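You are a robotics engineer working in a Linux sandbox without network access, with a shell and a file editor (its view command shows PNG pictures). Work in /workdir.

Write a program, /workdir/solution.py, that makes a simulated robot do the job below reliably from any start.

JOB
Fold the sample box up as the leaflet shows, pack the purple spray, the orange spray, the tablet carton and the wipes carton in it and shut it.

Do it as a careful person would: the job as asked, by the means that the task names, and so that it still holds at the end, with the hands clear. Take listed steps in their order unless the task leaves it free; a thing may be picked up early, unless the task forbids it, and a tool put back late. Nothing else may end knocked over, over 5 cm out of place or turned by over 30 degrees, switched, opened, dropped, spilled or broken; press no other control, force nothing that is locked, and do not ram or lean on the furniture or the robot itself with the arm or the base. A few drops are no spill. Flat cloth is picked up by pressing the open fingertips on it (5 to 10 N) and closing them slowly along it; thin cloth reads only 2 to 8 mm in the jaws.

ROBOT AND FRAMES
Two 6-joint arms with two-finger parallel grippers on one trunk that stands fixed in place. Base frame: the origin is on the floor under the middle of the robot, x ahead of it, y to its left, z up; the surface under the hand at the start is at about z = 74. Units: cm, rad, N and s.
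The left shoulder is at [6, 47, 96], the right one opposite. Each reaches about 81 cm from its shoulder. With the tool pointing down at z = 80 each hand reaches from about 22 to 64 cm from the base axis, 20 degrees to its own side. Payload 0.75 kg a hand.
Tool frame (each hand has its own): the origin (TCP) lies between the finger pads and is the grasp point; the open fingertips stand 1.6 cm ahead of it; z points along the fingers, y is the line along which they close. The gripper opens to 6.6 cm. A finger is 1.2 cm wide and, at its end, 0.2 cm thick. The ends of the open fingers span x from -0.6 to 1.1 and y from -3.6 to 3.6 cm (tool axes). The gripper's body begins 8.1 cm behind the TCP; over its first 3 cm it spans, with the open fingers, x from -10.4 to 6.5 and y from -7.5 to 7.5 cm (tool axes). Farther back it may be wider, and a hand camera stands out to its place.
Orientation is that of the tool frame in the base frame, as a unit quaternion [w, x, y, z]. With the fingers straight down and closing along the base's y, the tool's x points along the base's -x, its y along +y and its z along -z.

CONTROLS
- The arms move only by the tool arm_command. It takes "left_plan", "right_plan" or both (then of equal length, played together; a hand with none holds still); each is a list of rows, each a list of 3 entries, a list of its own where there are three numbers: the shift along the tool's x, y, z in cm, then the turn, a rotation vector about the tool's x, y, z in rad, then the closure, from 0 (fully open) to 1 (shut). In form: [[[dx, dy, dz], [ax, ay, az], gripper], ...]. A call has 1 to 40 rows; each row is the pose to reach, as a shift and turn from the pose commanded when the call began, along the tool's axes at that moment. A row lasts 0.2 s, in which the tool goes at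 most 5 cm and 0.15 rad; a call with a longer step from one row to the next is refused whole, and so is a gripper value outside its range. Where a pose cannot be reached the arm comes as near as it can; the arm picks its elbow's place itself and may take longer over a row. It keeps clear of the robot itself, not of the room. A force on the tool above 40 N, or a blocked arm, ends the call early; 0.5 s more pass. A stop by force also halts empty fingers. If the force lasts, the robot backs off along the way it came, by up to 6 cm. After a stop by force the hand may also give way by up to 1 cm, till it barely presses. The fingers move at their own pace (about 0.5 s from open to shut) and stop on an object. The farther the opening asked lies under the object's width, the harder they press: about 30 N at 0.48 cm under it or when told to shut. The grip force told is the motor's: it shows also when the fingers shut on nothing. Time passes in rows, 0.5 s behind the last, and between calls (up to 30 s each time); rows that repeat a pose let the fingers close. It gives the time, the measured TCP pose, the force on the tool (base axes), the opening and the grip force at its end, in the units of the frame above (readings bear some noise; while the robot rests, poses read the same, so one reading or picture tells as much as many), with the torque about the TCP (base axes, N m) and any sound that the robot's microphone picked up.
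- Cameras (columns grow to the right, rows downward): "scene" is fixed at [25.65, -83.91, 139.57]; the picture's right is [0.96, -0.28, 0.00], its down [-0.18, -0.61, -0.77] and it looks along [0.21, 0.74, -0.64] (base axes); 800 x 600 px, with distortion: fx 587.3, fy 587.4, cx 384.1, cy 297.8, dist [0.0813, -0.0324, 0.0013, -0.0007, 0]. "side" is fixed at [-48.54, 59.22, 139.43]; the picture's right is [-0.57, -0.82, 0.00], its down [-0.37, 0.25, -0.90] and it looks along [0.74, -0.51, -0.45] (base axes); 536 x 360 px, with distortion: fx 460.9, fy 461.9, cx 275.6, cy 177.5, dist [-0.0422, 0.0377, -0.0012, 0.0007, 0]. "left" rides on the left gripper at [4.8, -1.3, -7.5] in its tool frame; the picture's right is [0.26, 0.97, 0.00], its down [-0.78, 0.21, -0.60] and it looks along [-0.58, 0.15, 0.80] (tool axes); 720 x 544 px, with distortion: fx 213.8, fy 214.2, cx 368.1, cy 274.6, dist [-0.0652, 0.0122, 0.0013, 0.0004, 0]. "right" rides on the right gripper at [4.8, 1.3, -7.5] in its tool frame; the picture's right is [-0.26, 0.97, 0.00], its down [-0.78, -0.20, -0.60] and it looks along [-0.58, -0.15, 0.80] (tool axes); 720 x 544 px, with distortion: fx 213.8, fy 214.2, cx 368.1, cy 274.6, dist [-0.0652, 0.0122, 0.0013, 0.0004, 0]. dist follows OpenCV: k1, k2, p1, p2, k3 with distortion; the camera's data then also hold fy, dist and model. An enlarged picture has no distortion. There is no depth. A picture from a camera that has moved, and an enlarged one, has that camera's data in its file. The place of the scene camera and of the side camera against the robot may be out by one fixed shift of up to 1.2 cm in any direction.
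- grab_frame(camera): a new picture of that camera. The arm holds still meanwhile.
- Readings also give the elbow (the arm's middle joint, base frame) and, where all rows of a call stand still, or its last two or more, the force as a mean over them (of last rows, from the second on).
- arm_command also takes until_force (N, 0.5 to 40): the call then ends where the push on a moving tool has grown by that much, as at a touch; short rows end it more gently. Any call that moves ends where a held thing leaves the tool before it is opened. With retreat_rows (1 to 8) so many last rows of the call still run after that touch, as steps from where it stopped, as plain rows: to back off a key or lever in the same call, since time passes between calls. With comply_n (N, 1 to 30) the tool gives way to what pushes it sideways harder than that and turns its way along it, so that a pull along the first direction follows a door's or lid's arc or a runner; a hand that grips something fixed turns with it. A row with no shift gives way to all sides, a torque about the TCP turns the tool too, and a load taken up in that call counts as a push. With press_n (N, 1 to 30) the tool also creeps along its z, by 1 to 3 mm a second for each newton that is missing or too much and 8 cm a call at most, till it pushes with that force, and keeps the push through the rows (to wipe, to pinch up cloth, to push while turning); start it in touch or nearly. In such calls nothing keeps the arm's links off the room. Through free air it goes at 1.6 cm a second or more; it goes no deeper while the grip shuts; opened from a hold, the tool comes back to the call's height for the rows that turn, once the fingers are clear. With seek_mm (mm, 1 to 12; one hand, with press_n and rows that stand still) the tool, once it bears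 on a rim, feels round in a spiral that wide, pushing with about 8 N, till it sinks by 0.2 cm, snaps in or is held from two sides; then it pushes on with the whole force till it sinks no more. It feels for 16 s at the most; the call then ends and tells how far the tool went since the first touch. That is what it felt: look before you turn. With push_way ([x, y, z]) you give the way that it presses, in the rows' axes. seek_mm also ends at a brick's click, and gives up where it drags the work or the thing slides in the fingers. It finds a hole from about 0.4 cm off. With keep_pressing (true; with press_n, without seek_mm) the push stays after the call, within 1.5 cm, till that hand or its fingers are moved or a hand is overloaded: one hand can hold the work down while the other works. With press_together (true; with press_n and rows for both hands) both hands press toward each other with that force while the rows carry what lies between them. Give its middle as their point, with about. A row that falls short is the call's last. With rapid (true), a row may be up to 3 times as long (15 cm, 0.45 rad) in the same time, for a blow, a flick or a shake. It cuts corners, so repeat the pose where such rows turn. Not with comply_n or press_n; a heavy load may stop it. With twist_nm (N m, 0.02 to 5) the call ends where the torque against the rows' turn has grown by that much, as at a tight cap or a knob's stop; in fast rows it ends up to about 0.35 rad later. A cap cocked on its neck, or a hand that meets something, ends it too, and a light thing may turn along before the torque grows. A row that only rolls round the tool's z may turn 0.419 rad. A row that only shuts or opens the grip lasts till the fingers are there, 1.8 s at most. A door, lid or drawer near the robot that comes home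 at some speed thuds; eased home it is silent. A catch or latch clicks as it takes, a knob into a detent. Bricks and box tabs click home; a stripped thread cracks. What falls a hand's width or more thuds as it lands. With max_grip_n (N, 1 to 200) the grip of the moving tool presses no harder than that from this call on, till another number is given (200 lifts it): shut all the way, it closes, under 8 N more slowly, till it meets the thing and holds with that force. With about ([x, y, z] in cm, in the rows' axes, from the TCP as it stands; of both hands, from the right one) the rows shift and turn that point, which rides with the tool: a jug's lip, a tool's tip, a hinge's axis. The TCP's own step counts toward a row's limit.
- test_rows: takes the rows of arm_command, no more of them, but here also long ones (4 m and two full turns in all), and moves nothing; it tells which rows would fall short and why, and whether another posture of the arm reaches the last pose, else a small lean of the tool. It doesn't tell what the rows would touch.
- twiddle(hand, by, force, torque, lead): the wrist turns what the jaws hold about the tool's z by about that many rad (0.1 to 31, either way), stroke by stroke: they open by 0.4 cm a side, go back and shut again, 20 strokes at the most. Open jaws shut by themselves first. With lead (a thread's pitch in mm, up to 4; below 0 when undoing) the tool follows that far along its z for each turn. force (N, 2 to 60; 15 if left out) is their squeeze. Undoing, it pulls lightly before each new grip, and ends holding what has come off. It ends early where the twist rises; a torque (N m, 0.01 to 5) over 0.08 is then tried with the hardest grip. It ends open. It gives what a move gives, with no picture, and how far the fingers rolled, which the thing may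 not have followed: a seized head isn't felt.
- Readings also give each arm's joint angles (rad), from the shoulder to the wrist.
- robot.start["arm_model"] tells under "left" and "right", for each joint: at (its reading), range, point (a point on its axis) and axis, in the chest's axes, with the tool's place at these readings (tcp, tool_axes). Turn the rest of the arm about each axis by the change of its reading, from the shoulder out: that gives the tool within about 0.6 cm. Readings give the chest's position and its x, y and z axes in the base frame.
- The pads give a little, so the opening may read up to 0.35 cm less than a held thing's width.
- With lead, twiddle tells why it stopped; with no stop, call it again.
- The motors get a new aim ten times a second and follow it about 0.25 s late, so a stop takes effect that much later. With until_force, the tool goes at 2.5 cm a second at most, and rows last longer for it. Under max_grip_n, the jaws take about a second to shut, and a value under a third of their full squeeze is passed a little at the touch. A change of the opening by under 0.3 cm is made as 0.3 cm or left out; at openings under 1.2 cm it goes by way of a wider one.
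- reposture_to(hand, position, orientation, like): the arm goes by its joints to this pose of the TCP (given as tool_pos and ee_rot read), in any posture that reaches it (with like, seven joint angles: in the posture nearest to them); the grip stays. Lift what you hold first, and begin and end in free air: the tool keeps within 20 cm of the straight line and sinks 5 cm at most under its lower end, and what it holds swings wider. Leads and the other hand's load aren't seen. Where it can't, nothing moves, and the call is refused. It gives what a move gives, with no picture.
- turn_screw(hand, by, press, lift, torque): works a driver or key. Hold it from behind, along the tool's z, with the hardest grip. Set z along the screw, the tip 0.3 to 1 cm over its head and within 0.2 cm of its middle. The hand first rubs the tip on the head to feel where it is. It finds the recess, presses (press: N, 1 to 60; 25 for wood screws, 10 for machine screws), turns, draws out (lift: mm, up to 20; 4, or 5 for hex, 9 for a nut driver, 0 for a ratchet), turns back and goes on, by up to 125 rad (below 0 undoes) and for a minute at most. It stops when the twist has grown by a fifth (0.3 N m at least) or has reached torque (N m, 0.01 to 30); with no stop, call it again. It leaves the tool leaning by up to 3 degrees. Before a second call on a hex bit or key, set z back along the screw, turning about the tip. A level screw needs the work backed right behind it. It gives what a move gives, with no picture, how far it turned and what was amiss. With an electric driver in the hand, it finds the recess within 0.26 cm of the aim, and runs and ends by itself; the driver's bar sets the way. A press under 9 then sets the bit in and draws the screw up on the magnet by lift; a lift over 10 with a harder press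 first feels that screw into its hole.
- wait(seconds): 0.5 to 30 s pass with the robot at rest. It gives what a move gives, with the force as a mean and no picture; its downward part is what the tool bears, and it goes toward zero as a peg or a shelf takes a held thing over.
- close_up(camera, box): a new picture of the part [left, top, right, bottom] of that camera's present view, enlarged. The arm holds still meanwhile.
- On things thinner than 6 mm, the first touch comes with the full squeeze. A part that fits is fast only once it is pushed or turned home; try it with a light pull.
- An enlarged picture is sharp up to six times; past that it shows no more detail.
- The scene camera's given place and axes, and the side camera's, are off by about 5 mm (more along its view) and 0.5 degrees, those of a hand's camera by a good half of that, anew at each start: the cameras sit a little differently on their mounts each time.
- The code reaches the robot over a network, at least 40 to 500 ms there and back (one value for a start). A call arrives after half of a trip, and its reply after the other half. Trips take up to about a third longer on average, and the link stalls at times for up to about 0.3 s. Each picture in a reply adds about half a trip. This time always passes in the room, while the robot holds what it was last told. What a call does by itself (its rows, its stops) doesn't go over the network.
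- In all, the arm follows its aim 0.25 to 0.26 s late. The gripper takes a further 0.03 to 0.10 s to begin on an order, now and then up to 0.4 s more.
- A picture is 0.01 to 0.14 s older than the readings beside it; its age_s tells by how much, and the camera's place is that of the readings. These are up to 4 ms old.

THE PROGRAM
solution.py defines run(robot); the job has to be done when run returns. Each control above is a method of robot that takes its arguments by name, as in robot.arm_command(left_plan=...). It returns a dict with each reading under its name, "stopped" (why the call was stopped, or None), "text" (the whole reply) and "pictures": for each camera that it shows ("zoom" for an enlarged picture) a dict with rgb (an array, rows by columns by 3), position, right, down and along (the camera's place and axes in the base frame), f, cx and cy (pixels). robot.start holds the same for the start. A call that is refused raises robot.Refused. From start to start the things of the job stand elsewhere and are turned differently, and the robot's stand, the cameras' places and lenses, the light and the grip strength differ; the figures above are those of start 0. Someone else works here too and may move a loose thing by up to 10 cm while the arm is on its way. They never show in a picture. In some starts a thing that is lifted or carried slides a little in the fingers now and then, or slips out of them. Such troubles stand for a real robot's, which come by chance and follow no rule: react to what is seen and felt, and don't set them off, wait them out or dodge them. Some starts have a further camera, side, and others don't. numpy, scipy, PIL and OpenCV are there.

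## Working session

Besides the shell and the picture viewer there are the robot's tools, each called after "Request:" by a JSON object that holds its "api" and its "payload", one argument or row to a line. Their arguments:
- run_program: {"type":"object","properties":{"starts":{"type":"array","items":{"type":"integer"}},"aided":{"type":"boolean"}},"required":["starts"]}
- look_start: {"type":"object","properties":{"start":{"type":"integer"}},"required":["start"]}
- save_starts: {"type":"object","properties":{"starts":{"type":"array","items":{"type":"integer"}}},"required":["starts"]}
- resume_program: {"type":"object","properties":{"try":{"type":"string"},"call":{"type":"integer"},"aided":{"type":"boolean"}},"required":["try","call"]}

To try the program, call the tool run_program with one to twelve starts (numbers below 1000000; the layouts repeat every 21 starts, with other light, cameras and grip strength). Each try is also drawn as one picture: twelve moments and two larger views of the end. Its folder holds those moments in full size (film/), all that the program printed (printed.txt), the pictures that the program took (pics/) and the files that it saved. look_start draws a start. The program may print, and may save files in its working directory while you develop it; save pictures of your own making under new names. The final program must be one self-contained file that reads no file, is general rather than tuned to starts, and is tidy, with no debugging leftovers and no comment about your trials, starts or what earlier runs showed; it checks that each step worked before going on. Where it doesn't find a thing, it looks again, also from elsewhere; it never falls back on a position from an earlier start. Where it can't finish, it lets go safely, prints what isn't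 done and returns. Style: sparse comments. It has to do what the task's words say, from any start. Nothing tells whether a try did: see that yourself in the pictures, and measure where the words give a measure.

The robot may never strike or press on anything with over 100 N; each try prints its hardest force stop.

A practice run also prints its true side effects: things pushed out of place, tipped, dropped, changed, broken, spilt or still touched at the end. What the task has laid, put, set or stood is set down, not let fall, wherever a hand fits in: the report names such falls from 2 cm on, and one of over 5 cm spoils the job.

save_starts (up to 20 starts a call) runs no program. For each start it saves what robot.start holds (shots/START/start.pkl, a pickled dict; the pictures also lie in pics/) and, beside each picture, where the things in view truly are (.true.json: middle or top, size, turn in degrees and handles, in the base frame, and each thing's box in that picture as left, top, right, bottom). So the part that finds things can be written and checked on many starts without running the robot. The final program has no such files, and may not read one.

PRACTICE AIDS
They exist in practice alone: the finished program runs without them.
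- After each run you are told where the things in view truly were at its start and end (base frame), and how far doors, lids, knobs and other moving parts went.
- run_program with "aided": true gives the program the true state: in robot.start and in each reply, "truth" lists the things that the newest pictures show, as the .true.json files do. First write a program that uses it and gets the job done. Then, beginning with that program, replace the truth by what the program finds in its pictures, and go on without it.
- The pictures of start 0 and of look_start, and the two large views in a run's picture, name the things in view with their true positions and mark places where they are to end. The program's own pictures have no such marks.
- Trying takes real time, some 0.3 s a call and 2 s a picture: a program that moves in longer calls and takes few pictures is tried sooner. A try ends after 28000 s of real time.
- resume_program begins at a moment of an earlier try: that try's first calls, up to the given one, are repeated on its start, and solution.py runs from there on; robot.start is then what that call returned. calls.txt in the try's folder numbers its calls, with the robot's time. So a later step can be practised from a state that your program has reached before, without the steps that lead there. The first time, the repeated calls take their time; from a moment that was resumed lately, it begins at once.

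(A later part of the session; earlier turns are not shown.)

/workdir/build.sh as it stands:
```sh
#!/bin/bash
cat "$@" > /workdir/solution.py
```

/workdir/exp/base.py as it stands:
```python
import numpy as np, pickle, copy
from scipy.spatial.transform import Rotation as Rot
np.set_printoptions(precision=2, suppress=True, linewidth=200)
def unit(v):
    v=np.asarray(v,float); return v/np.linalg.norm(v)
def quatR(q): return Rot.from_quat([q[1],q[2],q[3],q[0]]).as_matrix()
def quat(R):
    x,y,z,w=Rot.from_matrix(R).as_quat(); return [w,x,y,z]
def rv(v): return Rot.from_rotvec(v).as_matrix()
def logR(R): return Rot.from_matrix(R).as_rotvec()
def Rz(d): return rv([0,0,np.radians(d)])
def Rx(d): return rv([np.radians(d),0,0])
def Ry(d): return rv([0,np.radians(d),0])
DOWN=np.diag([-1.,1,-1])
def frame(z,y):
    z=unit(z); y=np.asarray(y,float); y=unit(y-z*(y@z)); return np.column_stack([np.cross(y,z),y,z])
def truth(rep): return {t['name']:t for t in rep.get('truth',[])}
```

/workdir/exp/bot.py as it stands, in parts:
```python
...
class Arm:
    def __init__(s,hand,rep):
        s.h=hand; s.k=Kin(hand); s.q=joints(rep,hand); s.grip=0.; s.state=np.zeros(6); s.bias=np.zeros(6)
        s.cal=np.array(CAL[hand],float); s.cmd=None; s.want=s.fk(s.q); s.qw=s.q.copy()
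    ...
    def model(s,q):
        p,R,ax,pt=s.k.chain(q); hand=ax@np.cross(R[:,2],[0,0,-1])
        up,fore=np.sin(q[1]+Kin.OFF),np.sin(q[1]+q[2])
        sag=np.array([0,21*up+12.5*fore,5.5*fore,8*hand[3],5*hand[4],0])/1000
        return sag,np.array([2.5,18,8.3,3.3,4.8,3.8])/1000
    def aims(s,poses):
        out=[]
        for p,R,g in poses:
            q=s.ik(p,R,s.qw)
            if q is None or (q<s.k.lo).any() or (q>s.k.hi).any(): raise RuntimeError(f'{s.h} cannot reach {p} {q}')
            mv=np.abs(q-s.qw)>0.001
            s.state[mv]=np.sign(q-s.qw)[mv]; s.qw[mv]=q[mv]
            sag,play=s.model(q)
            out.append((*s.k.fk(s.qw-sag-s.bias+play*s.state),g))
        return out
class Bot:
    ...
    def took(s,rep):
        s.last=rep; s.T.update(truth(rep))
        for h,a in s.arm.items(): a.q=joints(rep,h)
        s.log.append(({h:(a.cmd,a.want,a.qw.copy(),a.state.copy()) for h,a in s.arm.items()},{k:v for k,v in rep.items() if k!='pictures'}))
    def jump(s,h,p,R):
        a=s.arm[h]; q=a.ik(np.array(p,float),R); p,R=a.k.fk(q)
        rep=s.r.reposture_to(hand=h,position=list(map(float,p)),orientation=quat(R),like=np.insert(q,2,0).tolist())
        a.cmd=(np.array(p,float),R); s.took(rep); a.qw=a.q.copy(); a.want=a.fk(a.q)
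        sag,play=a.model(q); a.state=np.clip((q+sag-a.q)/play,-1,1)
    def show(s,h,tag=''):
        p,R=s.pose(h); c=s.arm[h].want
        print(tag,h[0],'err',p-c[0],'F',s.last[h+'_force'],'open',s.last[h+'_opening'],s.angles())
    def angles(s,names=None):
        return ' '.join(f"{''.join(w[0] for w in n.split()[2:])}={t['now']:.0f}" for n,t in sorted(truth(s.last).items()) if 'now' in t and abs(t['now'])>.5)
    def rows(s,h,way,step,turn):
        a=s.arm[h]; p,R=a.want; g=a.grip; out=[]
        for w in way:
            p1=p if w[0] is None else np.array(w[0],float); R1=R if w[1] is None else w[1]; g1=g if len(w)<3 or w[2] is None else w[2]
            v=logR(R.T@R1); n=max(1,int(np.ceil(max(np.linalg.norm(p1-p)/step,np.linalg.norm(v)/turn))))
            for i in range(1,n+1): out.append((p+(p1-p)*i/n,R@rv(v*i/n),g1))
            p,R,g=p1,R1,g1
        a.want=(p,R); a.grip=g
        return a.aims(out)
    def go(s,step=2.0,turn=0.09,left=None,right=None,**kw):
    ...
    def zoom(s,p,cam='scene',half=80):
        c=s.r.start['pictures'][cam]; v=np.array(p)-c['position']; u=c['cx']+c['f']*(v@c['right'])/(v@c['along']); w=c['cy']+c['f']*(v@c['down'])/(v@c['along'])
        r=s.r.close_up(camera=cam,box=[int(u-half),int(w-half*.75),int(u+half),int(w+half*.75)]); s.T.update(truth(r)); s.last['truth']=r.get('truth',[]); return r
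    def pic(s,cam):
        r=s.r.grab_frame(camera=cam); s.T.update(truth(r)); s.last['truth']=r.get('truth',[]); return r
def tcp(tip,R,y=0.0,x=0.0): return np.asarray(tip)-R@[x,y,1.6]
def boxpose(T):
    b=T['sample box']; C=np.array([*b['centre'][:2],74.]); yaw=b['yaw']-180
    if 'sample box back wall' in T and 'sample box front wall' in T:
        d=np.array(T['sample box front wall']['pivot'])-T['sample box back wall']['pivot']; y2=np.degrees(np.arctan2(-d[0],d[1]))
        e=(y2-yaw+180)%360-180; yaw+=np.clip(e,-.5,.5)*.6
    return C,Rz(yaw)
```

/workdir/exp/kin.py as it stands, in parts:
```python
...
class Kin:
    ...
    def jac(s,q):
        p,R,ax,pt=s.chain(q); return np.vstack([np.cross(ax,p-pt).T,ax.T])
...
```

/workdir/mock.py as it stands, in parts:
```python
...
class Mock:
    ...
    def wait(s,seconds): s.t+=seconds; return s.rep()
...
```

Request:
{"api": "run_program", "payload": {
  "starts": [9]
}}

```text
start 9: the program ran to its end; ended at 21 s after 18 calls; force stops 0; side effects: none; picture: runs/010_start9/film.png
truly, at the start (base frame, cm): sample box middle [38.3, -8.9, 74.1], turned 176.0 degrees; purple spray middle [27.6, 26.2, 76.1], turned -92.0 degrees; sample box inside top [38.3, -9.1, 74.3], turned 176.0 degrees; orange spray middle [27.4, 19.8, 76.1], turned -92.0 degrees; tablet carton middle [50.3, 14.1, 75.1], turned 4.0 degrees; wipes carton middle [51.7, 25.2, 75.0], turned 37.0 degrees; bottle rest middle [27.4, 23.0, 74.6], turned -92.0 degrees; sample box right side middle [26.3, -8.1, 74.1], turned to 0.0 degrees (shut 90.0, open 0.0); sample box right front ear middle [27.0, 2.6, 74.1], turned to -0.0 degrees (shut 90.0, open 0.0); sample box inner wall middle [39.4, 7.0, 74.1], turned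 to 0.0 degrees (shut 90.0, open 0.0); sample box right back ear middle [25.6, -18.6, 74.1], turned to 0.0 degrees (shut 90.0, open 0.0); sample box front wall middle [39.0, 1.6, 74.1], turned to -0.0 degrees (shut 90.0, open 0.0); sample box wall top middle [39.2, 4.4, 74.1], turned to -0.0 degrees (shut 90.0, open 0.0); sample box back wall middle [37.6, -19.5, 74.1], turned to -0.0 degrees (shut 90.0, open 0.0); sample box left side middle [50.3, -9.7, 74.1], turned to 0.0 degrees (shut 90.0, open 0.0); sample box right lid wing middle [25.9, -29.1, 74.1], turned to 0.0 degrees (shut 90.0, open 0.0)
truly, at the end (base frame, cm): sample box middle [38.3, -8.9, 74.1], turned 176.0 degrees; purple spray middle [27.6, 26.2, 76.1], turned -92.0 degrees; sample box inside top [38.3, -9.1, 74.3], turned 176.0 degrees; orange spray middle [27.4, 19.8, 76.1], turned -92.0 degrees; tablet carton middle [50.3, 14.1, 75.1], turned 4.0 degrees; wipes carton middle [51.7, 25.2, 75.0], turned 37.0 degrees; sample box lid middle [36.9, -29.5, 74.1], turned to 0.0 degrees (shut 90.0, open 0.0); sample box back wall middle [37.6, -19.5, 74.1], turned to -0.0 degrees (shut 90.0, open 0.0); sample box inner wall middle [39.4, 7.0, 74.1], turned to 0.0 degrees (shut 90.0, open 0.0); sample box wall top middle [39.2, 4.4, 74.1], turned to -0.0 degrees (shut 90.0, open 0.0); sample box front wall middle [39.0, 1.6, 74.1], turned to -0.0 degrees (shut 90.0, open 0.0); sample box right lid wing middle [25.9, -29.1, 74.1], turned to 0.0 degrees (shut 90.0, open 0.0); sample box right back ear middle [25.6, -18.6, 74.1], turned to 0.0 degrees (shut 90.0, open 0.0); sample box right front ear middle [27.0, 2.6, 74.1], turned to -0.0 degrees (shut 90.0, open 0.0); sample box left lid wing middle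 [47.9, -30.6, 74.1], turned to 0.0 degrees (shut 90.0, open 0.0); sample box lid flap middle [36.3, -39.1, 74.1], turned to 0.0 degrees (shut 90.0, open 0.0)
truly, parts that move: sample box right side turns from 90 (shut) to 0 (open) degrees: 0 at the start, 0 to 0 on the way, 0 at the end; sample box right front ear turns from 90 (shut) to 0 (open) degrees: -0 at the start, -0 to -0 on the way, -0 at the end; sample box inner wall turns from 90 (shut) to 0 (open) degrees: 0 at the start, 0 to 0 on the way, 0 at the end; sample box right back ear turns from 90 (shut) to 0 (open) degrees: 0 at the start, 0 to 0 on the way, 0 at the end; sample box front wall turns from 90 (shut) to 0 (open) degrees: -0 at the start, -0 to -0 on the way, -0 at the end; sample box wall top turns from 90 (shut) to 0 (open) degrees: -0 at the start, -0 to -0 on the way, -0 at the end; sample box back wall turns from 90 (shut) to 0 (open) degrees: -0 at the start, -0 to -0 on the way, -0 at the end; sample box left side turns from 90 (shut) to 0 (open) degrees: 0 at the start, 0 to 0 on the way, 0 at the end
y along x 90 every row is in reach
y along x 80 right hand would fall short: row 22, 23, 24, 25, 26, 27, 28, 29, 30, 31, 32, 33, 34, 35, 36, 37, 38, 39, 40 (row 22: the arm would meet the robot's body; short by 0.4 cm and 0.0 rad; no clear posture reaches the last pose from here)
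cam to robot 90 every row is in reach
cam to robot 80 right hand would fall short: row 30, 31, 32, 33, 34, 35, 36, 37, 38, 39, 40 (row 30: the arm would meet the robot's body; short by 0.7 cm and 0.0 rad; no clear posture reaches the last pose from here)
['stopped', 'text', 'right hand would fall short', 'pictures']
rail-rail right hand would fall short: row 27, 28, 29, 30 (row 27: the arm would meet the other arm; short by 0.4 cm and 0.0 rad; no clear posture reaches the last pose from here; it does with the tool turned by [0.192, -0.192, 0.0] rad about the base axes)
bracket-bracket right hand would fall short: row 23, 24, 25, 26, 27, 28, 29, 30 (row 23: the arm would meet the other arm; short by 0.7 cm and 0.0 rad; no clear posture reaches the last pose from here; it does with the tool turned by [0.0, -0.524, 0.0] rad about the base axes)
cam-cam right hand would fall short: row 27, 28, 29, 30 (row 27: the arm would meet the other arm; short by 0.4 cm and 0.0 rad; no clear posture reaches the last pose from here; it does with the tool turned by [0.192, -0.192, 0.0] rad about the base axes)
```

```bash
cd /workdir
cat > exp/e7.py <<'E'
def run(robot):
    b=Bot(robot); C,B=boxpose(b.T)
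    W=lambda *v: C+B@np.array(v)
    RL=B@Rx(-35)@Rz(90)@DOWN
    b.jump('left',tcp(W(-2,14,15),RL),RL)
    R2=B@Ry(10)@Rx(10)@Rz(-90)@DOWN; yo=3.3*np.sign(R2[:,1]@B@[1,0,0])
    b.jump('right',tcp(W(10,-8,15),R2),R2)
    b.go(left=[(tcp(W(-2,7,3),RL),RL,1)],right=[(tcp(W(15.5,-4,3),R2,yo),R2,0)]); b.show('left'); b.show('right')
    for z in (.8,-.8): b.go(step=.5,left=[(tcp(W(-2,7.5,z),RL),RL,1)]); b.show('left',z)
    b.pic('left'); C,B=boxpose(b.T)
    for z in (.3,0):
        b.go(step=.5,right=[(tcp(W(15.5,-4,z),R2,yo),R2,0)]); b.show('right',z)
    for x in (14.4,14,13.6):
        b.go(step=.3,right=[(tcp(W(x,-4,0),R2,yo),R2,0)]); b.show('right',x)
    b.pic('right')
    for a in (5,10,15,20,30,45,60,75,90,105):
        r=3.9; t=np.radians(a)
        b.go(step=.3,right=[(tcp(W(9.65+r*np.cos(t),-4,r*np.sin(t)),R2,yo),R2,0)]); b.pic('right'); b.show('right',a)
    b.go(right=[(tcp(W(14,-4,5),R2,yo),R2,0),(tcp(W(14,-4,10),R2,yo),R2,0)]); b.pic('right'); b.show('right','rel')
    b.took(robot.wait(seconds=10)); b.pic('right'); b.show('right','wait')
E
./build.sh exp/base.py exp/kin.py exp/bot.py exp/e7.py; python3 mock.py 9 2>&1| tail -1
```

```text
mock ok 46.599999999999994 22
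```

Request:
{"api": "run_program", "payload": {
  "starts": [9],
  "aided": true
}}

```text
start 9: the program ran to its end; ended at 41 s after 36 calls; force stops 0; side effects: sample box is still touched; picture: runs/011_start9/film.png
truly, at the start (base frame, cm): sample box middle [38.3, -8.9, 74.1], turned 176.0 degrees; purple spray middle [27.6, 26.2, 76.1], turned -92.0 degrees; sample box inside top [38.3, -9.1, 74.3], turned 176.0 degrees; orange spray middle [27.4, 19.8, 76.1], turned -92.0 degrees; tablet carton middle [50.3, 14.1, 75.1], turned 4.0 degrees; wipes carton middle [51.7, 25.2, 75.0], turned 37.0 degrees; bottle rest middle [27.4, 23.0, 74.6], turned -92.0 degrees; sample box right side middle [26.3, -8.1, 74.1], turned to 0.0 degrees (shut 90.0, open 0.0); sample box right front ear middle [27.0, 2.6, 74.1], turned to -0.0 degrees (shut 90.0, open 0.0); sample box inner wall middle [39.4, 7.0, 74.1], turned to 0.0 degrees (shut 90.0, open 0.0); sample box right back ear middle [25.6, -18.6, 74.1], turned to 0.0 degrees (shut 90.0, open 0.0); sample box front wall middle [39.0, 1.6, 74.1], turned to -0.0 degrees (shut 90.0, open 0.0); sample box wall top middle [39.2, 4.4, 74.1], turned to -0.0 degrees (shut 90.0, open 0.0); sample box back wall middle [37.6, -19.5, 74.1], turned to -0.0 degrees (shut 90.0, open 0.0); sample box left side middle [50.3, -9.7, 74.1], turned to 0.0 degrees (shut 90.0, open 0.0); sample box right lid wing middle [25.9, -29.1, 74.1], turned to 0.0 degrees (shut 90.0, open 0.0)
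truly, at the end (base frame, cm): sample box middle [38.3, -9.7, 74.2], turned 173.0 degrees; purple spray middle [27.6, 26.2, 76.1], turned -92.0 degrees; sample box inside top [38.3, -9.9, 74.3], turned 173.0 degrees; orange spray middle [27.4, 19.8, 76.1], turned -92.0 degrees; tablet carton middle [50.3, 14.1, 75.1], turned 4.0 degrees; wipes carton middle [51.7, 25.2, 75.0], turned 37.0 degrees; sample box front wall middle [39.5, 0.8, 74.2], turned to 1.1 degrees (shut 90.0, open 0.0); sample box wall top middle [39.8, 3.5, 74.2], turned to -0.0 degrees (shut 90.0, open 0.0); sample box inner wall middle [40.1, 6.2, 74.3], turned to -0.0 degrees (shut 90.0, open 0.0); sample box right front ear middle [27.5, 2.3, 74.2], turned to 1.3 degrees (shut 90.0, open 0.0); sample box left side middle [50.3, -11.1, 74.2], turned to 0.7 degrees (shut 90.0, open 0.0); sample box right side middle [26.3, -8.3, 74.2], turned to 0.0 degrees (shut 90.0, open 0.0); sample box left back ear middle [49.0, -21.6, 74.2], turned to -0.0 degrees (shut 90.0, open 0.0); sample box left front ear middle [51.5, -0.4, 74.2], turned to 1.1 degrees (shut 90.0, open 0.0); sample box back wall middle [37.1, -20.2, 74.2], turned to -0.1 degrees (shut 90.0, open 0.0); sample box left lid wing middle [46.8, -31.8, 74.2], turned to 0.0 degrees (shut 90.0, open 0.0)
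truly, parts that move: sample box right side turns from 90 (shut) to 0 (open) degrees: 0 at the start, 0 to 0 on the way, 0 at the end; sample box right front ear turns from 90 (shut) to 0 (open) degrees: -0 at the start, -0 to 1.4 on the way, 1.3 at the end; sample box inner wall turns from 90 (shut) to 0 (open) degrees: 0 at the start, 0 to 0 on the way, -0 at the end; sample box right back ear turns from 90 (shut) to 0 (open) degrees: 0 at the start, 0 to 0 on the way, 0 at the end; sample box front wall turns from 90 (shut) to 0 (open) degrees: -0 at the start, -0 to 1.5 on the way, 1.1 at the end; sample box wall top turns from 90 (shut) to 0 (open) degrees: -0 at the start, -0 to -0 on the way, -0 at the end; sample box back wall turns from 90 (shut) to 0 (open) degrees: -0 at the start, -1.2 to -0 on the way, -0.1 at the end; sample box left side turns from 90 (shut) to 0 (open) degrees: 0 at the start, 0 to 5.3 on the way, 0.7 at the end
 l err [0.1  0.01 0.11] F [-10.8, 11.3, 6.2] open 0.0 
 r err [0.07 0.05 0.31] F [-21.6, -12.8, 4.2] open 6.59 
0.8 l err [ 0.16 -0.06  0.12] F [2.5, -2.1, 3.6] open 0.0 
-0.8 l err [ 0.5  -0.52  1.32] F [-10.3, 11.9, 15.3] open 0.0 
0.3 r err [0.15 0.11 0.35] F [5.4, 4.1, 4.7] open 6.59 
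0 r err [0.1  0.08 0.32] F [4.5, 3.6, 5.3] open 6.59 
14.4 r err [ 0.21 -0.12  0.05] F [25.3, 12.7, -6.6] open 6.59 
14 r err [ 0.37 -0.19  0.05] F [27.1, 13.1, -7.6] open 6.59 
13.6 r err [ 0.57 -0.37  0.11] F [26.6, 11.7, -6.2] open 6.59 
5 r err [ 0.49 -0.52 -0.21] F [25.9, 10.5, -10.3] open 6.59 ls=1
10 r err [ 0.41 -0.63 -0.33] F [22.7, 8.1, -11.2] open 6.59 ls=3
15 r err [ 0.42 -0.71 -0.48] F [25.4, 11.5, -10.7] open 6.59 bw=-1 fw=1 ls=4 rfe=1
20 r err [ 0.46 -0.75 -0.5 ] F [26.1, 10.8, -10.7] open 6.59 bw=-1 fw=2 lfe=1 ls=5 rfe=1
30 r err [-0.04 -0.09 -0.29] F [20.7, 11.8, -8.5] open 6.59 fw=1 lfe=1 ls=1 rfe=1
45 r err [ 0.03 -0.05 -0.31] F [23.9, 13.0, -7.4] open 6.59 fw=1 lfe=1 ls=1 rfe=1
60 r err [-0.06  0.01 -0.29] F [23.7, 13.2, -5.6] open 6.59 fw=1 lfe=1 ls=1 rfe=1
75 r err [-0.02  0.02 -0.28] F [22.1, 12.9, -5.7] open 6.59 fw=1 lfe=1 ls=1 rfe=1
90 r err [-0.06  0.1  -0.26] F [20.6, 12.7, -6.2] open 6.59 fw=1 lfe=1 ls=1 rfe=1
105 r err [-0.02 -0.01 -0.18] F [19.7, 12.6, -5.7] open 6.59 fw=1 lfe=1 ls=1 rfe=1
rel r err [ 0.12 -0.05 -0.34] F [-1.5, -0.9, -8.9] open 6.59 fw=1 lfe=1 ls=1 rfe=1
wait r err [0.23 0.02 0.18] F [7.2, 5.1, -5.7] open 6.59 fw=1 lfe=1 ls=1 rfe=1
```

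```bash
cd /workdir; python3 - <<'E'
s=open('/workdir/exp/bot.py').read()
s=s.replace("for p,R,g in poses:\n","for p,R,g,F in poses:\n").replace("            mv=np.abs(q-s.qw)>0.001\n","            J=s.k.jac(q); q=q+(J[:3].T@F/100+J[3:].T@np.cross(R[:,2]*.016,F))/np.array([300,200,420,90,140,20])\n            mv=np.abs(q-s.qw)>0.001\n")
s=s.replace("s.grip=0.;","s.grip=0.; s.F=np.zeros(3);")
s=s.replace("""            v=logR(R.T@R1); n=max(1,int(np.ceil(max(np.linalg.norm(p1-p)/step,np.linalg.norm(v)/turn))))
            for i in range(1,n+1): out.append((p+(p1-p)*i/n,R@rv(v*i/n),g1))
            p,R,g=p1,R1,g1
""","""            F=a.F; F1=F if len(w)<4 else np.array(w[3],float)
            v=logR(R.T@R1); n=max(1,int(np.ceil(max(np.linalg.norm(p1-p)/step,np.linalg.norm(v)/turn,np.linalg.norm(F1-F)/6))))
            for i in range(1,n+1): out.append((p+(p1-p)*i/n,R@rv(v*i/n),g1,F+(F1-F)*i/n))
            p,R,g,a.F=p1,R1,g1,F1
""")
s=s.replace("print(tag,h[0],'err',p-c[0],'F',s.last[h+'_force'],'open',s.last[h+'_opening'],s.angles())","t=truth(s.last).get('sample box'); print(tag,h[0],p-c[0],'F',np.round(s.last[h+'_force']),'op',s.last[h+'_opening'],s.last[h+'_finger_force'],s.angles(),*([t['centre'],t['yaw'],t['tilt']] if t else []))")
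open('/workdir/exp/bot.py','w').write(s)
E
cat > exp/e8.py <<'E'
def run(robot):
    b=Bot(robot); C,B=boxpose(b.T)
    W=lambda *v: C+B@np.array(v)
    b.jump('left',[30,30,100],DOWN)
    Rf=lambda a:B@Ry(-a)@Rx(0)@Rz(-90)@DOWN; R=Rf(0); sg=np.sign(R[:,1]@B@[1,0,0])
    b.jump('right',tcp(W(10,-8,15),R),R); Y=-3; xi=8.5
    b.go(right=[(tcp(W(xi,Y,2),R,-3.3*sg),R,0)]); b.show('right')
    R=Rf(1)
    b.go(step=.5,right=[(tcp(W(xi,Y,.3),R,-3.3*sg),R,0),(None,None,0,[0,0,-12])]); b.pic('right'); b.show('right')
    b.go(right=[(None,None,1)],max_grip_n=10); b.go(right=[(None,None,1)]*5); b.pic('right'); b.show('right','shut')
    op=b.last['right_opening']; d=op-4.77; C,B=boxpose(b.T); tip=b.arm['right'].want[0]+R@[0,-op/2*sg,1.6]
    for a in (5,10,15,20,30,40):
        R=Rf(a); op=b.last['right_opening']
        b.go(turn=.03,right=[(tcp(tip,R,-op/2*sg),R,1)]); b.pic('right'); b.show('right',a)
    b.zoom(W(12,Y,3))
    b.go(right=[(None,None,0)]); b.pic('right'); b.show('right','open')
    b.go(right=[(b.arm['right'].want[0]-R[:,2]*8,None,0,[0,0,0])]); b.pic('right'); b.show('right','rel')
    b.took(robot.wait(seconds=10)); b.pic('right'); b.show('right','wait')
E
./build.sh exp/base.py exp/kin.py exp/bot.py exp/e8.py; python3 mock.py 9 2>&1| tail -1
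```

```text
RuntimeError: right cannot reach [ 49.04 -12.6   75.72] [ 0.8   0.8   1.51 -0.74  0.64  3.08]
```

```bash
cd /workdir; sed -i 's/Rx(0)@Rz(-90)@DOWN/Rx(0)@Rz(90)@DOWN/' exp/e8.py; ./build.sh exp/base.py exp/kin.py exp/bot.py exp/e8.py; python3 mock.py 9 2>&1| tail -1
```

```text
mock ok 35.8 15
```

Request:
{"api": "run_program", "payload": {
  "starts": [9],
  "aided": true
}}

```text
start 9: the program ran to its end; ended at 43 s after 27 calls; force stops 0; side effects: none; picture: runs/012_start9/film.png
truly, at the start (base frame, cm): sample box middle [38.3, -8.9, 74.1], turned 176.0 degrees; purple spray middle [27.6, 26.2, 76.1], turned -92.0 degrees; sample box inside top [38.3, -9.1, 74.3], turned 176.0 degrees; orange spray middle [27.4, 19.8, 76.1], turned -92.0 degrees; tablet carton middle [50.3, 14.1, 75.1], turned 4.0 degrees; wipes carton middle [51.7, 25.2, 75.0], turned 37.0 degrees; bottle rest middle [27.4, 23.0, 74.6], turned -92.0 degrees; sample box right side middle [26.3, -8.1, 74.1], turned to 0.0 degrees (shut 90.0, open 0.0); sample box right front ear middle [27.0, 2.6, 74.1], turned to -0.0 degrees (shut 90.0, open 0.0); sample box inner wall middle [39.4, 7.0, 74.1], turned to 0.0 degrees (shut 90.0, open 0.0); sample box right back ear middle [25.6, -18.6, 74.1], turned to 0.0 degrees (shut 90.0, open 0.0); sample box front wall middle [39.0, 1.6, 74.1], turned to -0.0 degrees (shut 90.0, open 0.0); sample box wall top middle [39.2, 4.4, 74.1], turned to -0.0 degrees (shut 90.0, open 0.0); sample box back wall middle [37.6, -19.5, 74.1], turned to -0.0 degrees (shut 90.0, open 0.0); sample box left side middle [50.3, -9.7, 74.1], turned to 0.0 degrees (shut 90.0, open 0.0); sample box right lid wing middle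 [25.9, -29.1, 74.1], turned to 0.0 degrees (shut 90.0, open 0.0)
truly, at the end (base frame, cm): sample box middle [37.5, -9.0, 74.2], turned 175.0 degrees; purple spray middle [27.6, 26.2, 76.1], turned -92.0 degrees; sample box inside top [37.5, -9.1, 74.3], turned 175.0 degrees; orange spray middle [27.4, 19.8, 76.1], turned -92.0 degrees; tablet carton middle [50.3, 14.1, 75.1], turned 4.0 degrees; wipes carton middle [51.7, 25.2, 75.0], turned 37.0 degrees; sample box left side middle [49.5, -10.0, 74.2], turned to 0.2 degrees (shut 90.0, open 0.0); sample box left back ear middle [48.6, -20.5, 74.2], turned to 0.1 degrees (shut 90.0, open 0.0); sample box back wall middle [36.6, -19.5, 74.2], turned to -0.0 degrees (shut 90.0, open 0.0); sample box left front ear middle [50.4, 0.7, 74.2], turned to 0.1 degrees (shut 90.0, open 0.0); sample box front wall middle [38.4, 1.6, 74.2], turned to 0.1 degrees (shut 90.0, open 0.0); sample box wall top middle [38.7, 4.3, 74.2], turned to 0.0 degrees (shut 90.0, open 0.0); sample box left lid wing middle [46.7, -30.8, 74.2], turned to 0.0 degrees (shut 90.0, open 0.0); sample box right side middle [25.5, -7.9, 74.2], turned to 0.0 degrees (shut 90.0, open 0.0); sample box lid middle [35.7, -29.5, 74.1], turned to 0.0 degrees (shut 90.0, open 0.0); sample box right back ear middle [24.6, -18.4, 74.2], turned to 0.1 degrees (shut 90.0, open 0.0)
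truly, parts that move: sample box right side turns from 90 (shut) to 0 (open) degrees: 0 at the start, 0 to 0 on the way, 0 at the end; sample box right front ear turns from 90 (shut) to 0 (open) degrees: -0 at the start, -0 to -0 on the way, -0 at the end; sample box inner wall turns from 90 (shut) to 0 (open) degrees: 0 at the start, 0 to 0 on the way, -0 at the end; sample box right back ear turns from 90 (shut) to 0 (open) degrees: 0 at the start, 0 to 0.1 on the way, 0.1 at the end; sample box front wall turns from 90 (shut) to 0 (open) degrees: -0 at the start, -0 to 0.2 on the way, 0.1 at the end; sample box wall top turns from 90 (shut) to 0 (open) degrees: -0 at the start, -0 to -0 on the way, 0 at the end; sample box back wall turns from 90 (shut) to 0 (open) degrees: -0 at the start, -0 to 0.1 on the way, -0 at the end; sample box left side turns from 90 (shut) to 0 (open) degrees: 0 at the start, 0 to 0.2 on the way, 0.2 at the end
 r [0.06 0.13 0.43] F [-20. -16.   3.] op 6.59 0.0  [38.3, -8.9, 74.1] 176.0 0
 r [0.03 0.02 0.04] F [16. 11. 19.] op 6.59 0.2  [38.3, -8.9, 74.1] 176.0 0
shut r [-0.74  0.43 -0.09] F [-17.  -8.  19.] op 0.0 3.7  [40.7, -8.6, 74.1] 176.0 0
5 r [-0.51  0.4  -0.07] F [14. 14.  8.] op 0.0 1.3  [41.0, -8.6, 74.1] 175.0 0
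10 r [-0.51  0.37 -0.09] F [11. 14.  8.] op 0.0 1.5  [41.0, -8.6, 74.1] 175.0 0
15 r [-0.46  0.37 -0.07] F [12. 14.  8.] op 0.0 0.6  [41.1, -8.6, 74.1] 175.0 0
20 r [-0.42  0.35 -0.03] F [10. 14.  7.] op 0.0 0.1  [41.1, -8.6, 74.1] 175.0 0
30 r [-0.38  0.39  0.03] F [ 7. 13.  6.] op 0.0 0.0  [41.2, -8.6, 74.1] 175.0 0
40 r [-0.33  0.28 -0.08] F [-0.  4. 18.] op 0.0 0.1  [41.3, -8.6, 74.1] 175.0 0
open r [ 1.35 -0.02  2.05] F [ 8. -0. 27.] op 6.22 0.0  [40.8, -8.7, 74.1] 175.0 0
rel r [ 0.01 -0.16 -0.32] F [ 11.  12. -10.] op 6.59 0.1  [37.5, -9.0, 74.2] 175.0 0
wait r [-0.12 -0.22 -0.11] F [ 6.  7. -8.] op 6.59 0.1  [37.5, -9.0, 74.2] 175.0 0
```

```bash
cd /workdir; sed -i 's/R=Rf(1)$/R=Rf(-2.1)/; s/for a in (5,10,15,20,30,40)/for a in (2,6,10,15,20,30,40)/' exp/e8.py; ./build.sh exp/base.py exp/kin.py exp/bot.py exp/e8.py; python3 mock.py 9 2>&1| tail -1
```

```text
mock ok 37.400000000000006 16
```

Request:
{"api": "run_program", "payload": {
  "starts": [9],
  "aided": true
}}

```text
start 9: the program ran to its end; ended at 45 s after 29 calls; force stops 0; side effects: none; picture: runs/013_start9/film.png
truly, at the start (base frame, cm): sample box middle [38.3, -8.9, 74.1], turned 176.0 degrees; purple spray middle [27.6, 26.2, 76.1], turned -92.0 degrees; sample box inside top [38.3, -9.1, 74.3], turned 176.0 degrees; orange spray middle [27.4, 19.8, 76.1], turned -92.0 degrees; tablet carton middle [50.3, 14.1, 75.1], turned 4.0 degrees; wipes carton middle [51.7, 25.2, 75.0], turned 37.0 degrees; bottle rest middle [27.4, 23.0, 74.6], turned -92.0 degrees; sample box right side middle [26.3, -8.1, 74.1], turned to 0.0 degrees (shut 90.0, open 0.0); sample box right front ear middle [27.0, 2.6, 74.1], turned to -0.0 degrees (shut 90.0, open 0.0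); sample box inner wall middle [39.4, 7.0, 74.1], turned to 0.0 degrees (shut 90.0, open 0.0); sample box right back ear middle [25.6, -18.6, 74.1], turned to 0.0 degrees (shut 90.0, open 0.0); sample box front wall middle [39.0, 1.6, 74.1], turned to -0.0 degrees (shut 90.0, open 0.0); sample box wall top middle [39.2, 4.4, 74.1], turned to -0.0 degrees (shut 90.0, open 0.0); sample box back wall middle [37.6, -19.5, 74.1], turned to -0.0 degrees (shut 90.0, open 0.0); sample box left side middle [50.3, -9.7, 74.1], turned to 0.0 degrees (shut 90.0, open 0.0); sample box right lid wing middle [25.9, -29.1, 74.1], turned to 0.0 degrees (shut 90.0, open 0.0)
truly, at the end (base frame, cm): sample box middle [34.3, -8.8, 74.1], turned 176.0 degrees; purple spray middle [27.6, 26.2, 76.1], turned -92.0 degrees; sample box inside top [34.3, -9.0, 74.3], turned 176.0 degrees; orange spray middle [27.4, 19.8, 76.1], turned -92.0 degrees; tablet carton middle [50.3, 14.1, 75.1], turned 4.0 degrees; wipes carton middle [51.7, 25.2, 75.0], turned 37.0 degrees; sample box left side middle [46.4, -9.6, 74.2], turned to 0.2 degrees (shut 90.0, open 0.0); sample box left back ear middle [45.7, -20.1, 74.2], turned to 0.2 degrees (shut 90.0, open 0.0); sample box back wall middle [33.7, -19.4, 74.1], turned to 0.0 degrees (shut 90.0, open 0.0); sample box left front ear middle [47.0, 1.1, 74.2], turned to 0.1 degrees (shut 90.0, open 0.0); sample box front wall middle [35.0, 1.7, 74.2], turned to 0.2 degrees (shut 90.0, open 0.0); sample box wall top middle [35.1, 4.5, 74.2], turned to 0.0 degrees (shut 90.0, open 0.0); sample box left lid wing middle [44.0, -30.4, 74.2], turned to 0.0 degrees (shut 90.0, open 0.0); sample box lid middle [33.0, -29.4, 74.1], turned to -0.0 degrees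 (shut 90.0, open 0.0); sample box right side middle [22.3, -8.1, 74.2], turned to 0.0 degrees (shut 90.0, open 0.0); sample box right back ear middle [21.6, -18.6, 74.2], turned to 0.0 degrees (shut 90.0, open 0.0)
truly, parts that move: sample box right side turns from 90 (shut) to 0 (open) degrees: 0 at the start, 0 to 0 on the way, 0 at the end; sample box right front ear turns from 90 (shut) to 0 (open) degrees: -0 at the start, -0 to -0 on the way, -0 at the end; sample box inner wall turns from 90 (shut) to 0 (open) degrees: 0 at the start, 0 to 0 on the way, -0 at the end; sample box right back ear turns from 90 (shut) to 0 (open) degrees: 0 at the start, 0 to 0 on the way, 0 at the end; sample box front wall turns from 90 (shut) to 0 (open) degrees: -0 at the start, -0 to 0.3 on the way, 0.2 at the end; sample box wall top turns from 90 (shut) to 0 (open) degrees: -0 at the start, -0 to -0 on the way, 0 at the end; sample box back wall turns from 90 (shut) to 0 (open) degrees: -0 at the start, -0 to 0.1 on the way, 0 at the end; sample box left side turns from 90 (shut) to 0 (open) degrees: 0 at the start, 0 to 10.4 on the way, 0.2 at the end
 r [0.14 0.07 0.4 ] F [-20. -16.   3.] op 6.59 0.0  [38.3, -8.9, 74.1] 176.0 0
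 r [-0.1  -0.02 -0.05] F [ 4.  2. 16.] op 6.59 0.0  [38.3, -8.9, 74.1] 176.0 0
shut r [-0.31 -0.03 -0.07] F [ 1.  2. 19.] op 5.99 9.1  [38.4, -8.9, 74.1] 176.0 0
2 r [-0.3  -0.03 -0.03] F [17. 12.  9.] op 5.99 8.6 ls=5 [38.4, -8.9, 74.1] 176.0 0
6 r [-0.3  -0.02 -0.07] F [13. 12. 10.] op 5.96 8.1 ls=10 [38.4, -8.9, 74.1] 176.0 0
10 r [-0.4   0.07 -0.1 ] F [ 9. 10.  6.] op 4.14 0.5  [39.1, -8.8, 74.1] 176.0 0
15 r [ 0.04 -0.05 -0.2 ] F [17. 15.  3.] op 1.89 0.1  [39.3, -8.8, 74.1] 176.0 0
20 r [ 0.24 -0.31 -0.25] F [18. 13.  3.] op 0.0 0.1  [39.2, -9.0, 74.1] 176.0 0
30 r [ 0.48 -0.4   0.04] F [16. 12.  4.] op 0.0 0.1  [38.7, -9.0, 74.1] 176.0 0
40 r [ 0.36 -0.38  0.03] F [ 7.  2. 16.] op 0.0 0.1  [38.6, -9.0, 74.1] 176.0 0
open r [ 1.84 -0.41  2.21] F [ 8. -5. 29.] op 6.14 0.0  [37.9, -8.9, 74.1] 176.0 0
rel r [ 0.02 -0.09 -0.24] F [ 9. 12. -8.] op 6.55 0.1  [34.3, -8.8, 74.1] 176.0 0
wait r [-0.12 -0.2  -0.14] F [ 5.  6. -8.] op 6.55 0.0  [34.3, -8.8, 74.1] 176.0 0
```

```bash
cd /workdir && ls -la . exp tmp runs | head -120
```

```text
.:
total 64
drwxr-xr-x  9 agent agent 4096 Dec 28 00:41 .
drwxr-xr-x 22 root  root  4096 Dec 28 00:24 ..
-rwxr-xr-x  1 agent agent   44 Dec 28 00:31 build.sh
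drwxr-xr-x  2 agent agent 4096 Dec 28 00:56 exp
-rw-r--r--  1 agent agent 2468 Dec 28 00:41 mock.py
drwxr-xr-x  2 agent agent 4096 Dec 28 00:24 pics
drwxr-xr-x 18 agent agent 4096 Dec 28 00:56 runs
drwxr-xr-x 22 agent agent 4096 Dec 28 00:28 shots
-rw-r--r--  1 agent agent 8869 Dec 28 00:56 solution.py
drwxr-xr-x  2 agent agent 4096 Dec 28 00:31 src
drwxr-xr-x  3 agent agent 4096 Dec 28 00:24 start0
drwxr-xr-x  2 agent agent 4096 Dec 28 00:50 tmp
-rw-r--r--  1 agent agent  671 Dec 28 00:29 tools_montage.py

exp:
total 56
drwxr-xr-x 2 agent agent 4096 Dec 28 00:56 .
drwxr-xr-x 9 agent agent 4096 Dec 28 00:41 ..
-rw-r--r-- 1 agent agent  791 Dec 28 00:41 base.py
-rw-r--r-- 1 agent agent 5158 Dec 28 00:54 bot.py
-rw-r--r-- 1 agent agent 1144 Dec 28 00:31 e1.py
-rw-r--r-- 1 agent agent 1217 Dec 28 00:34 e2.py
-rw-r--r-- 1 agent agent 1254 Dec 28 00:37 e3.py
-rw-r--r-- 1 agent agent 1516 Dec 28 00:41 e4.py
-rw-r--r-- 1 agent agent 1470 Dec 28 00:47 e5.py
-rw-r--r-- 1 agent agent  872 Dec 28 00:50 e6.py
-rw-r--r-- 1 agent agent 1120 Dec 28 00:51 e7.py
-rw-r--r-- 1 agent agent 1123 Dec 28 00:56 e8.py
-rw-r--r-- 1 agent agent 1797 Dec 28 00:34 kin.py

runs:
total 72
drwxr-xr-x 18 agent agent 4096 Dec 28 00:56 .
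drwxr-xr-x  9 agent agent 4096 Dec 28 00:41 ..
drwxr-xr-x  4 agent agent 4096 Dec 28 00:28 002_start0
drwxr-xr-x  4 agent agent 4096 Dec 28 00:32 003_start0
drwxr-xr-x  4 agent agent 4096 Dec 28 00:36 004_start1
drwxr-xr-x  4 agent agent 4096 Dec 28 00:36 004_start2
drwxr-xr-x  4 agent agent 4096 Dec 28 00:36 004_start4
drwxr-xr-x  4 agent agent 4096 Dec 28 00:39 005_start16
drwxr-xr-x  4 agent agent 4096 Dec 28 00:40 006_start16
drwxr-xr-x  4 agent agent 4096 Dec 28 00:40 006_start9
drwxr-xr-x  4 agent agent 4096 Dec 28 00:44 007_start16
drwxr-xr-x  4 agent agent 4096 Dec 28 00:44 007_start9
drwxr-xr-x  4 agent agent 4096 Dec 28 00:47 008_start9
drwxr-xr-x  4 agent agent 4096 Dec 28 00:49 009_start9
drwxr-xr-x  4 agent agent 4096 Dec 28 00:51 010_start9
drwxr-xr-x  4 agent agent 4096 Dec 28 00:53 011_start9
drwxr-xr-x  4 agent agent 4096 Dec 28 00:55 012_start9
drwxr-xr-x  4 agent agent 4096 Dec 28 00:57 013_start9

tmp:
total 2320
drwxr-xr-x 2 agent agent    4096 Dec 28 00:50 .
drwxr-xr-x 9 agent agent    4096 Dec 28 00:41 ..
-rw-r--r-- 1 agent agent   69057 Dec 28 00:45 cal.pkl
-rw-r--r-- 1 agent agent     530 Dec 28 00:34 fit1.py
-rw-r--r-- 1 agent agent    1574 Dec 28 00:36 fit2.py
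-rw-r--r-- 1 agent agent    1403 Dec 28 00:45 fit3.py
-rw-r--r-- 1 agent agent     706 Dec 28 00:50 fit4.py
-rw-r--r-- 1 agent agent    5625 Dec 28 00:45 flatfit.py
-rw-r--r-- 1 agent agent     927 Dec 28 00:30 geo.py
-rw-r--r-- 1 agent agent 2263601 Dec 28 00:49 m.png
-rw-r--r-- 1 agent agent    1283 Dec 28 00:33 rect.py
```

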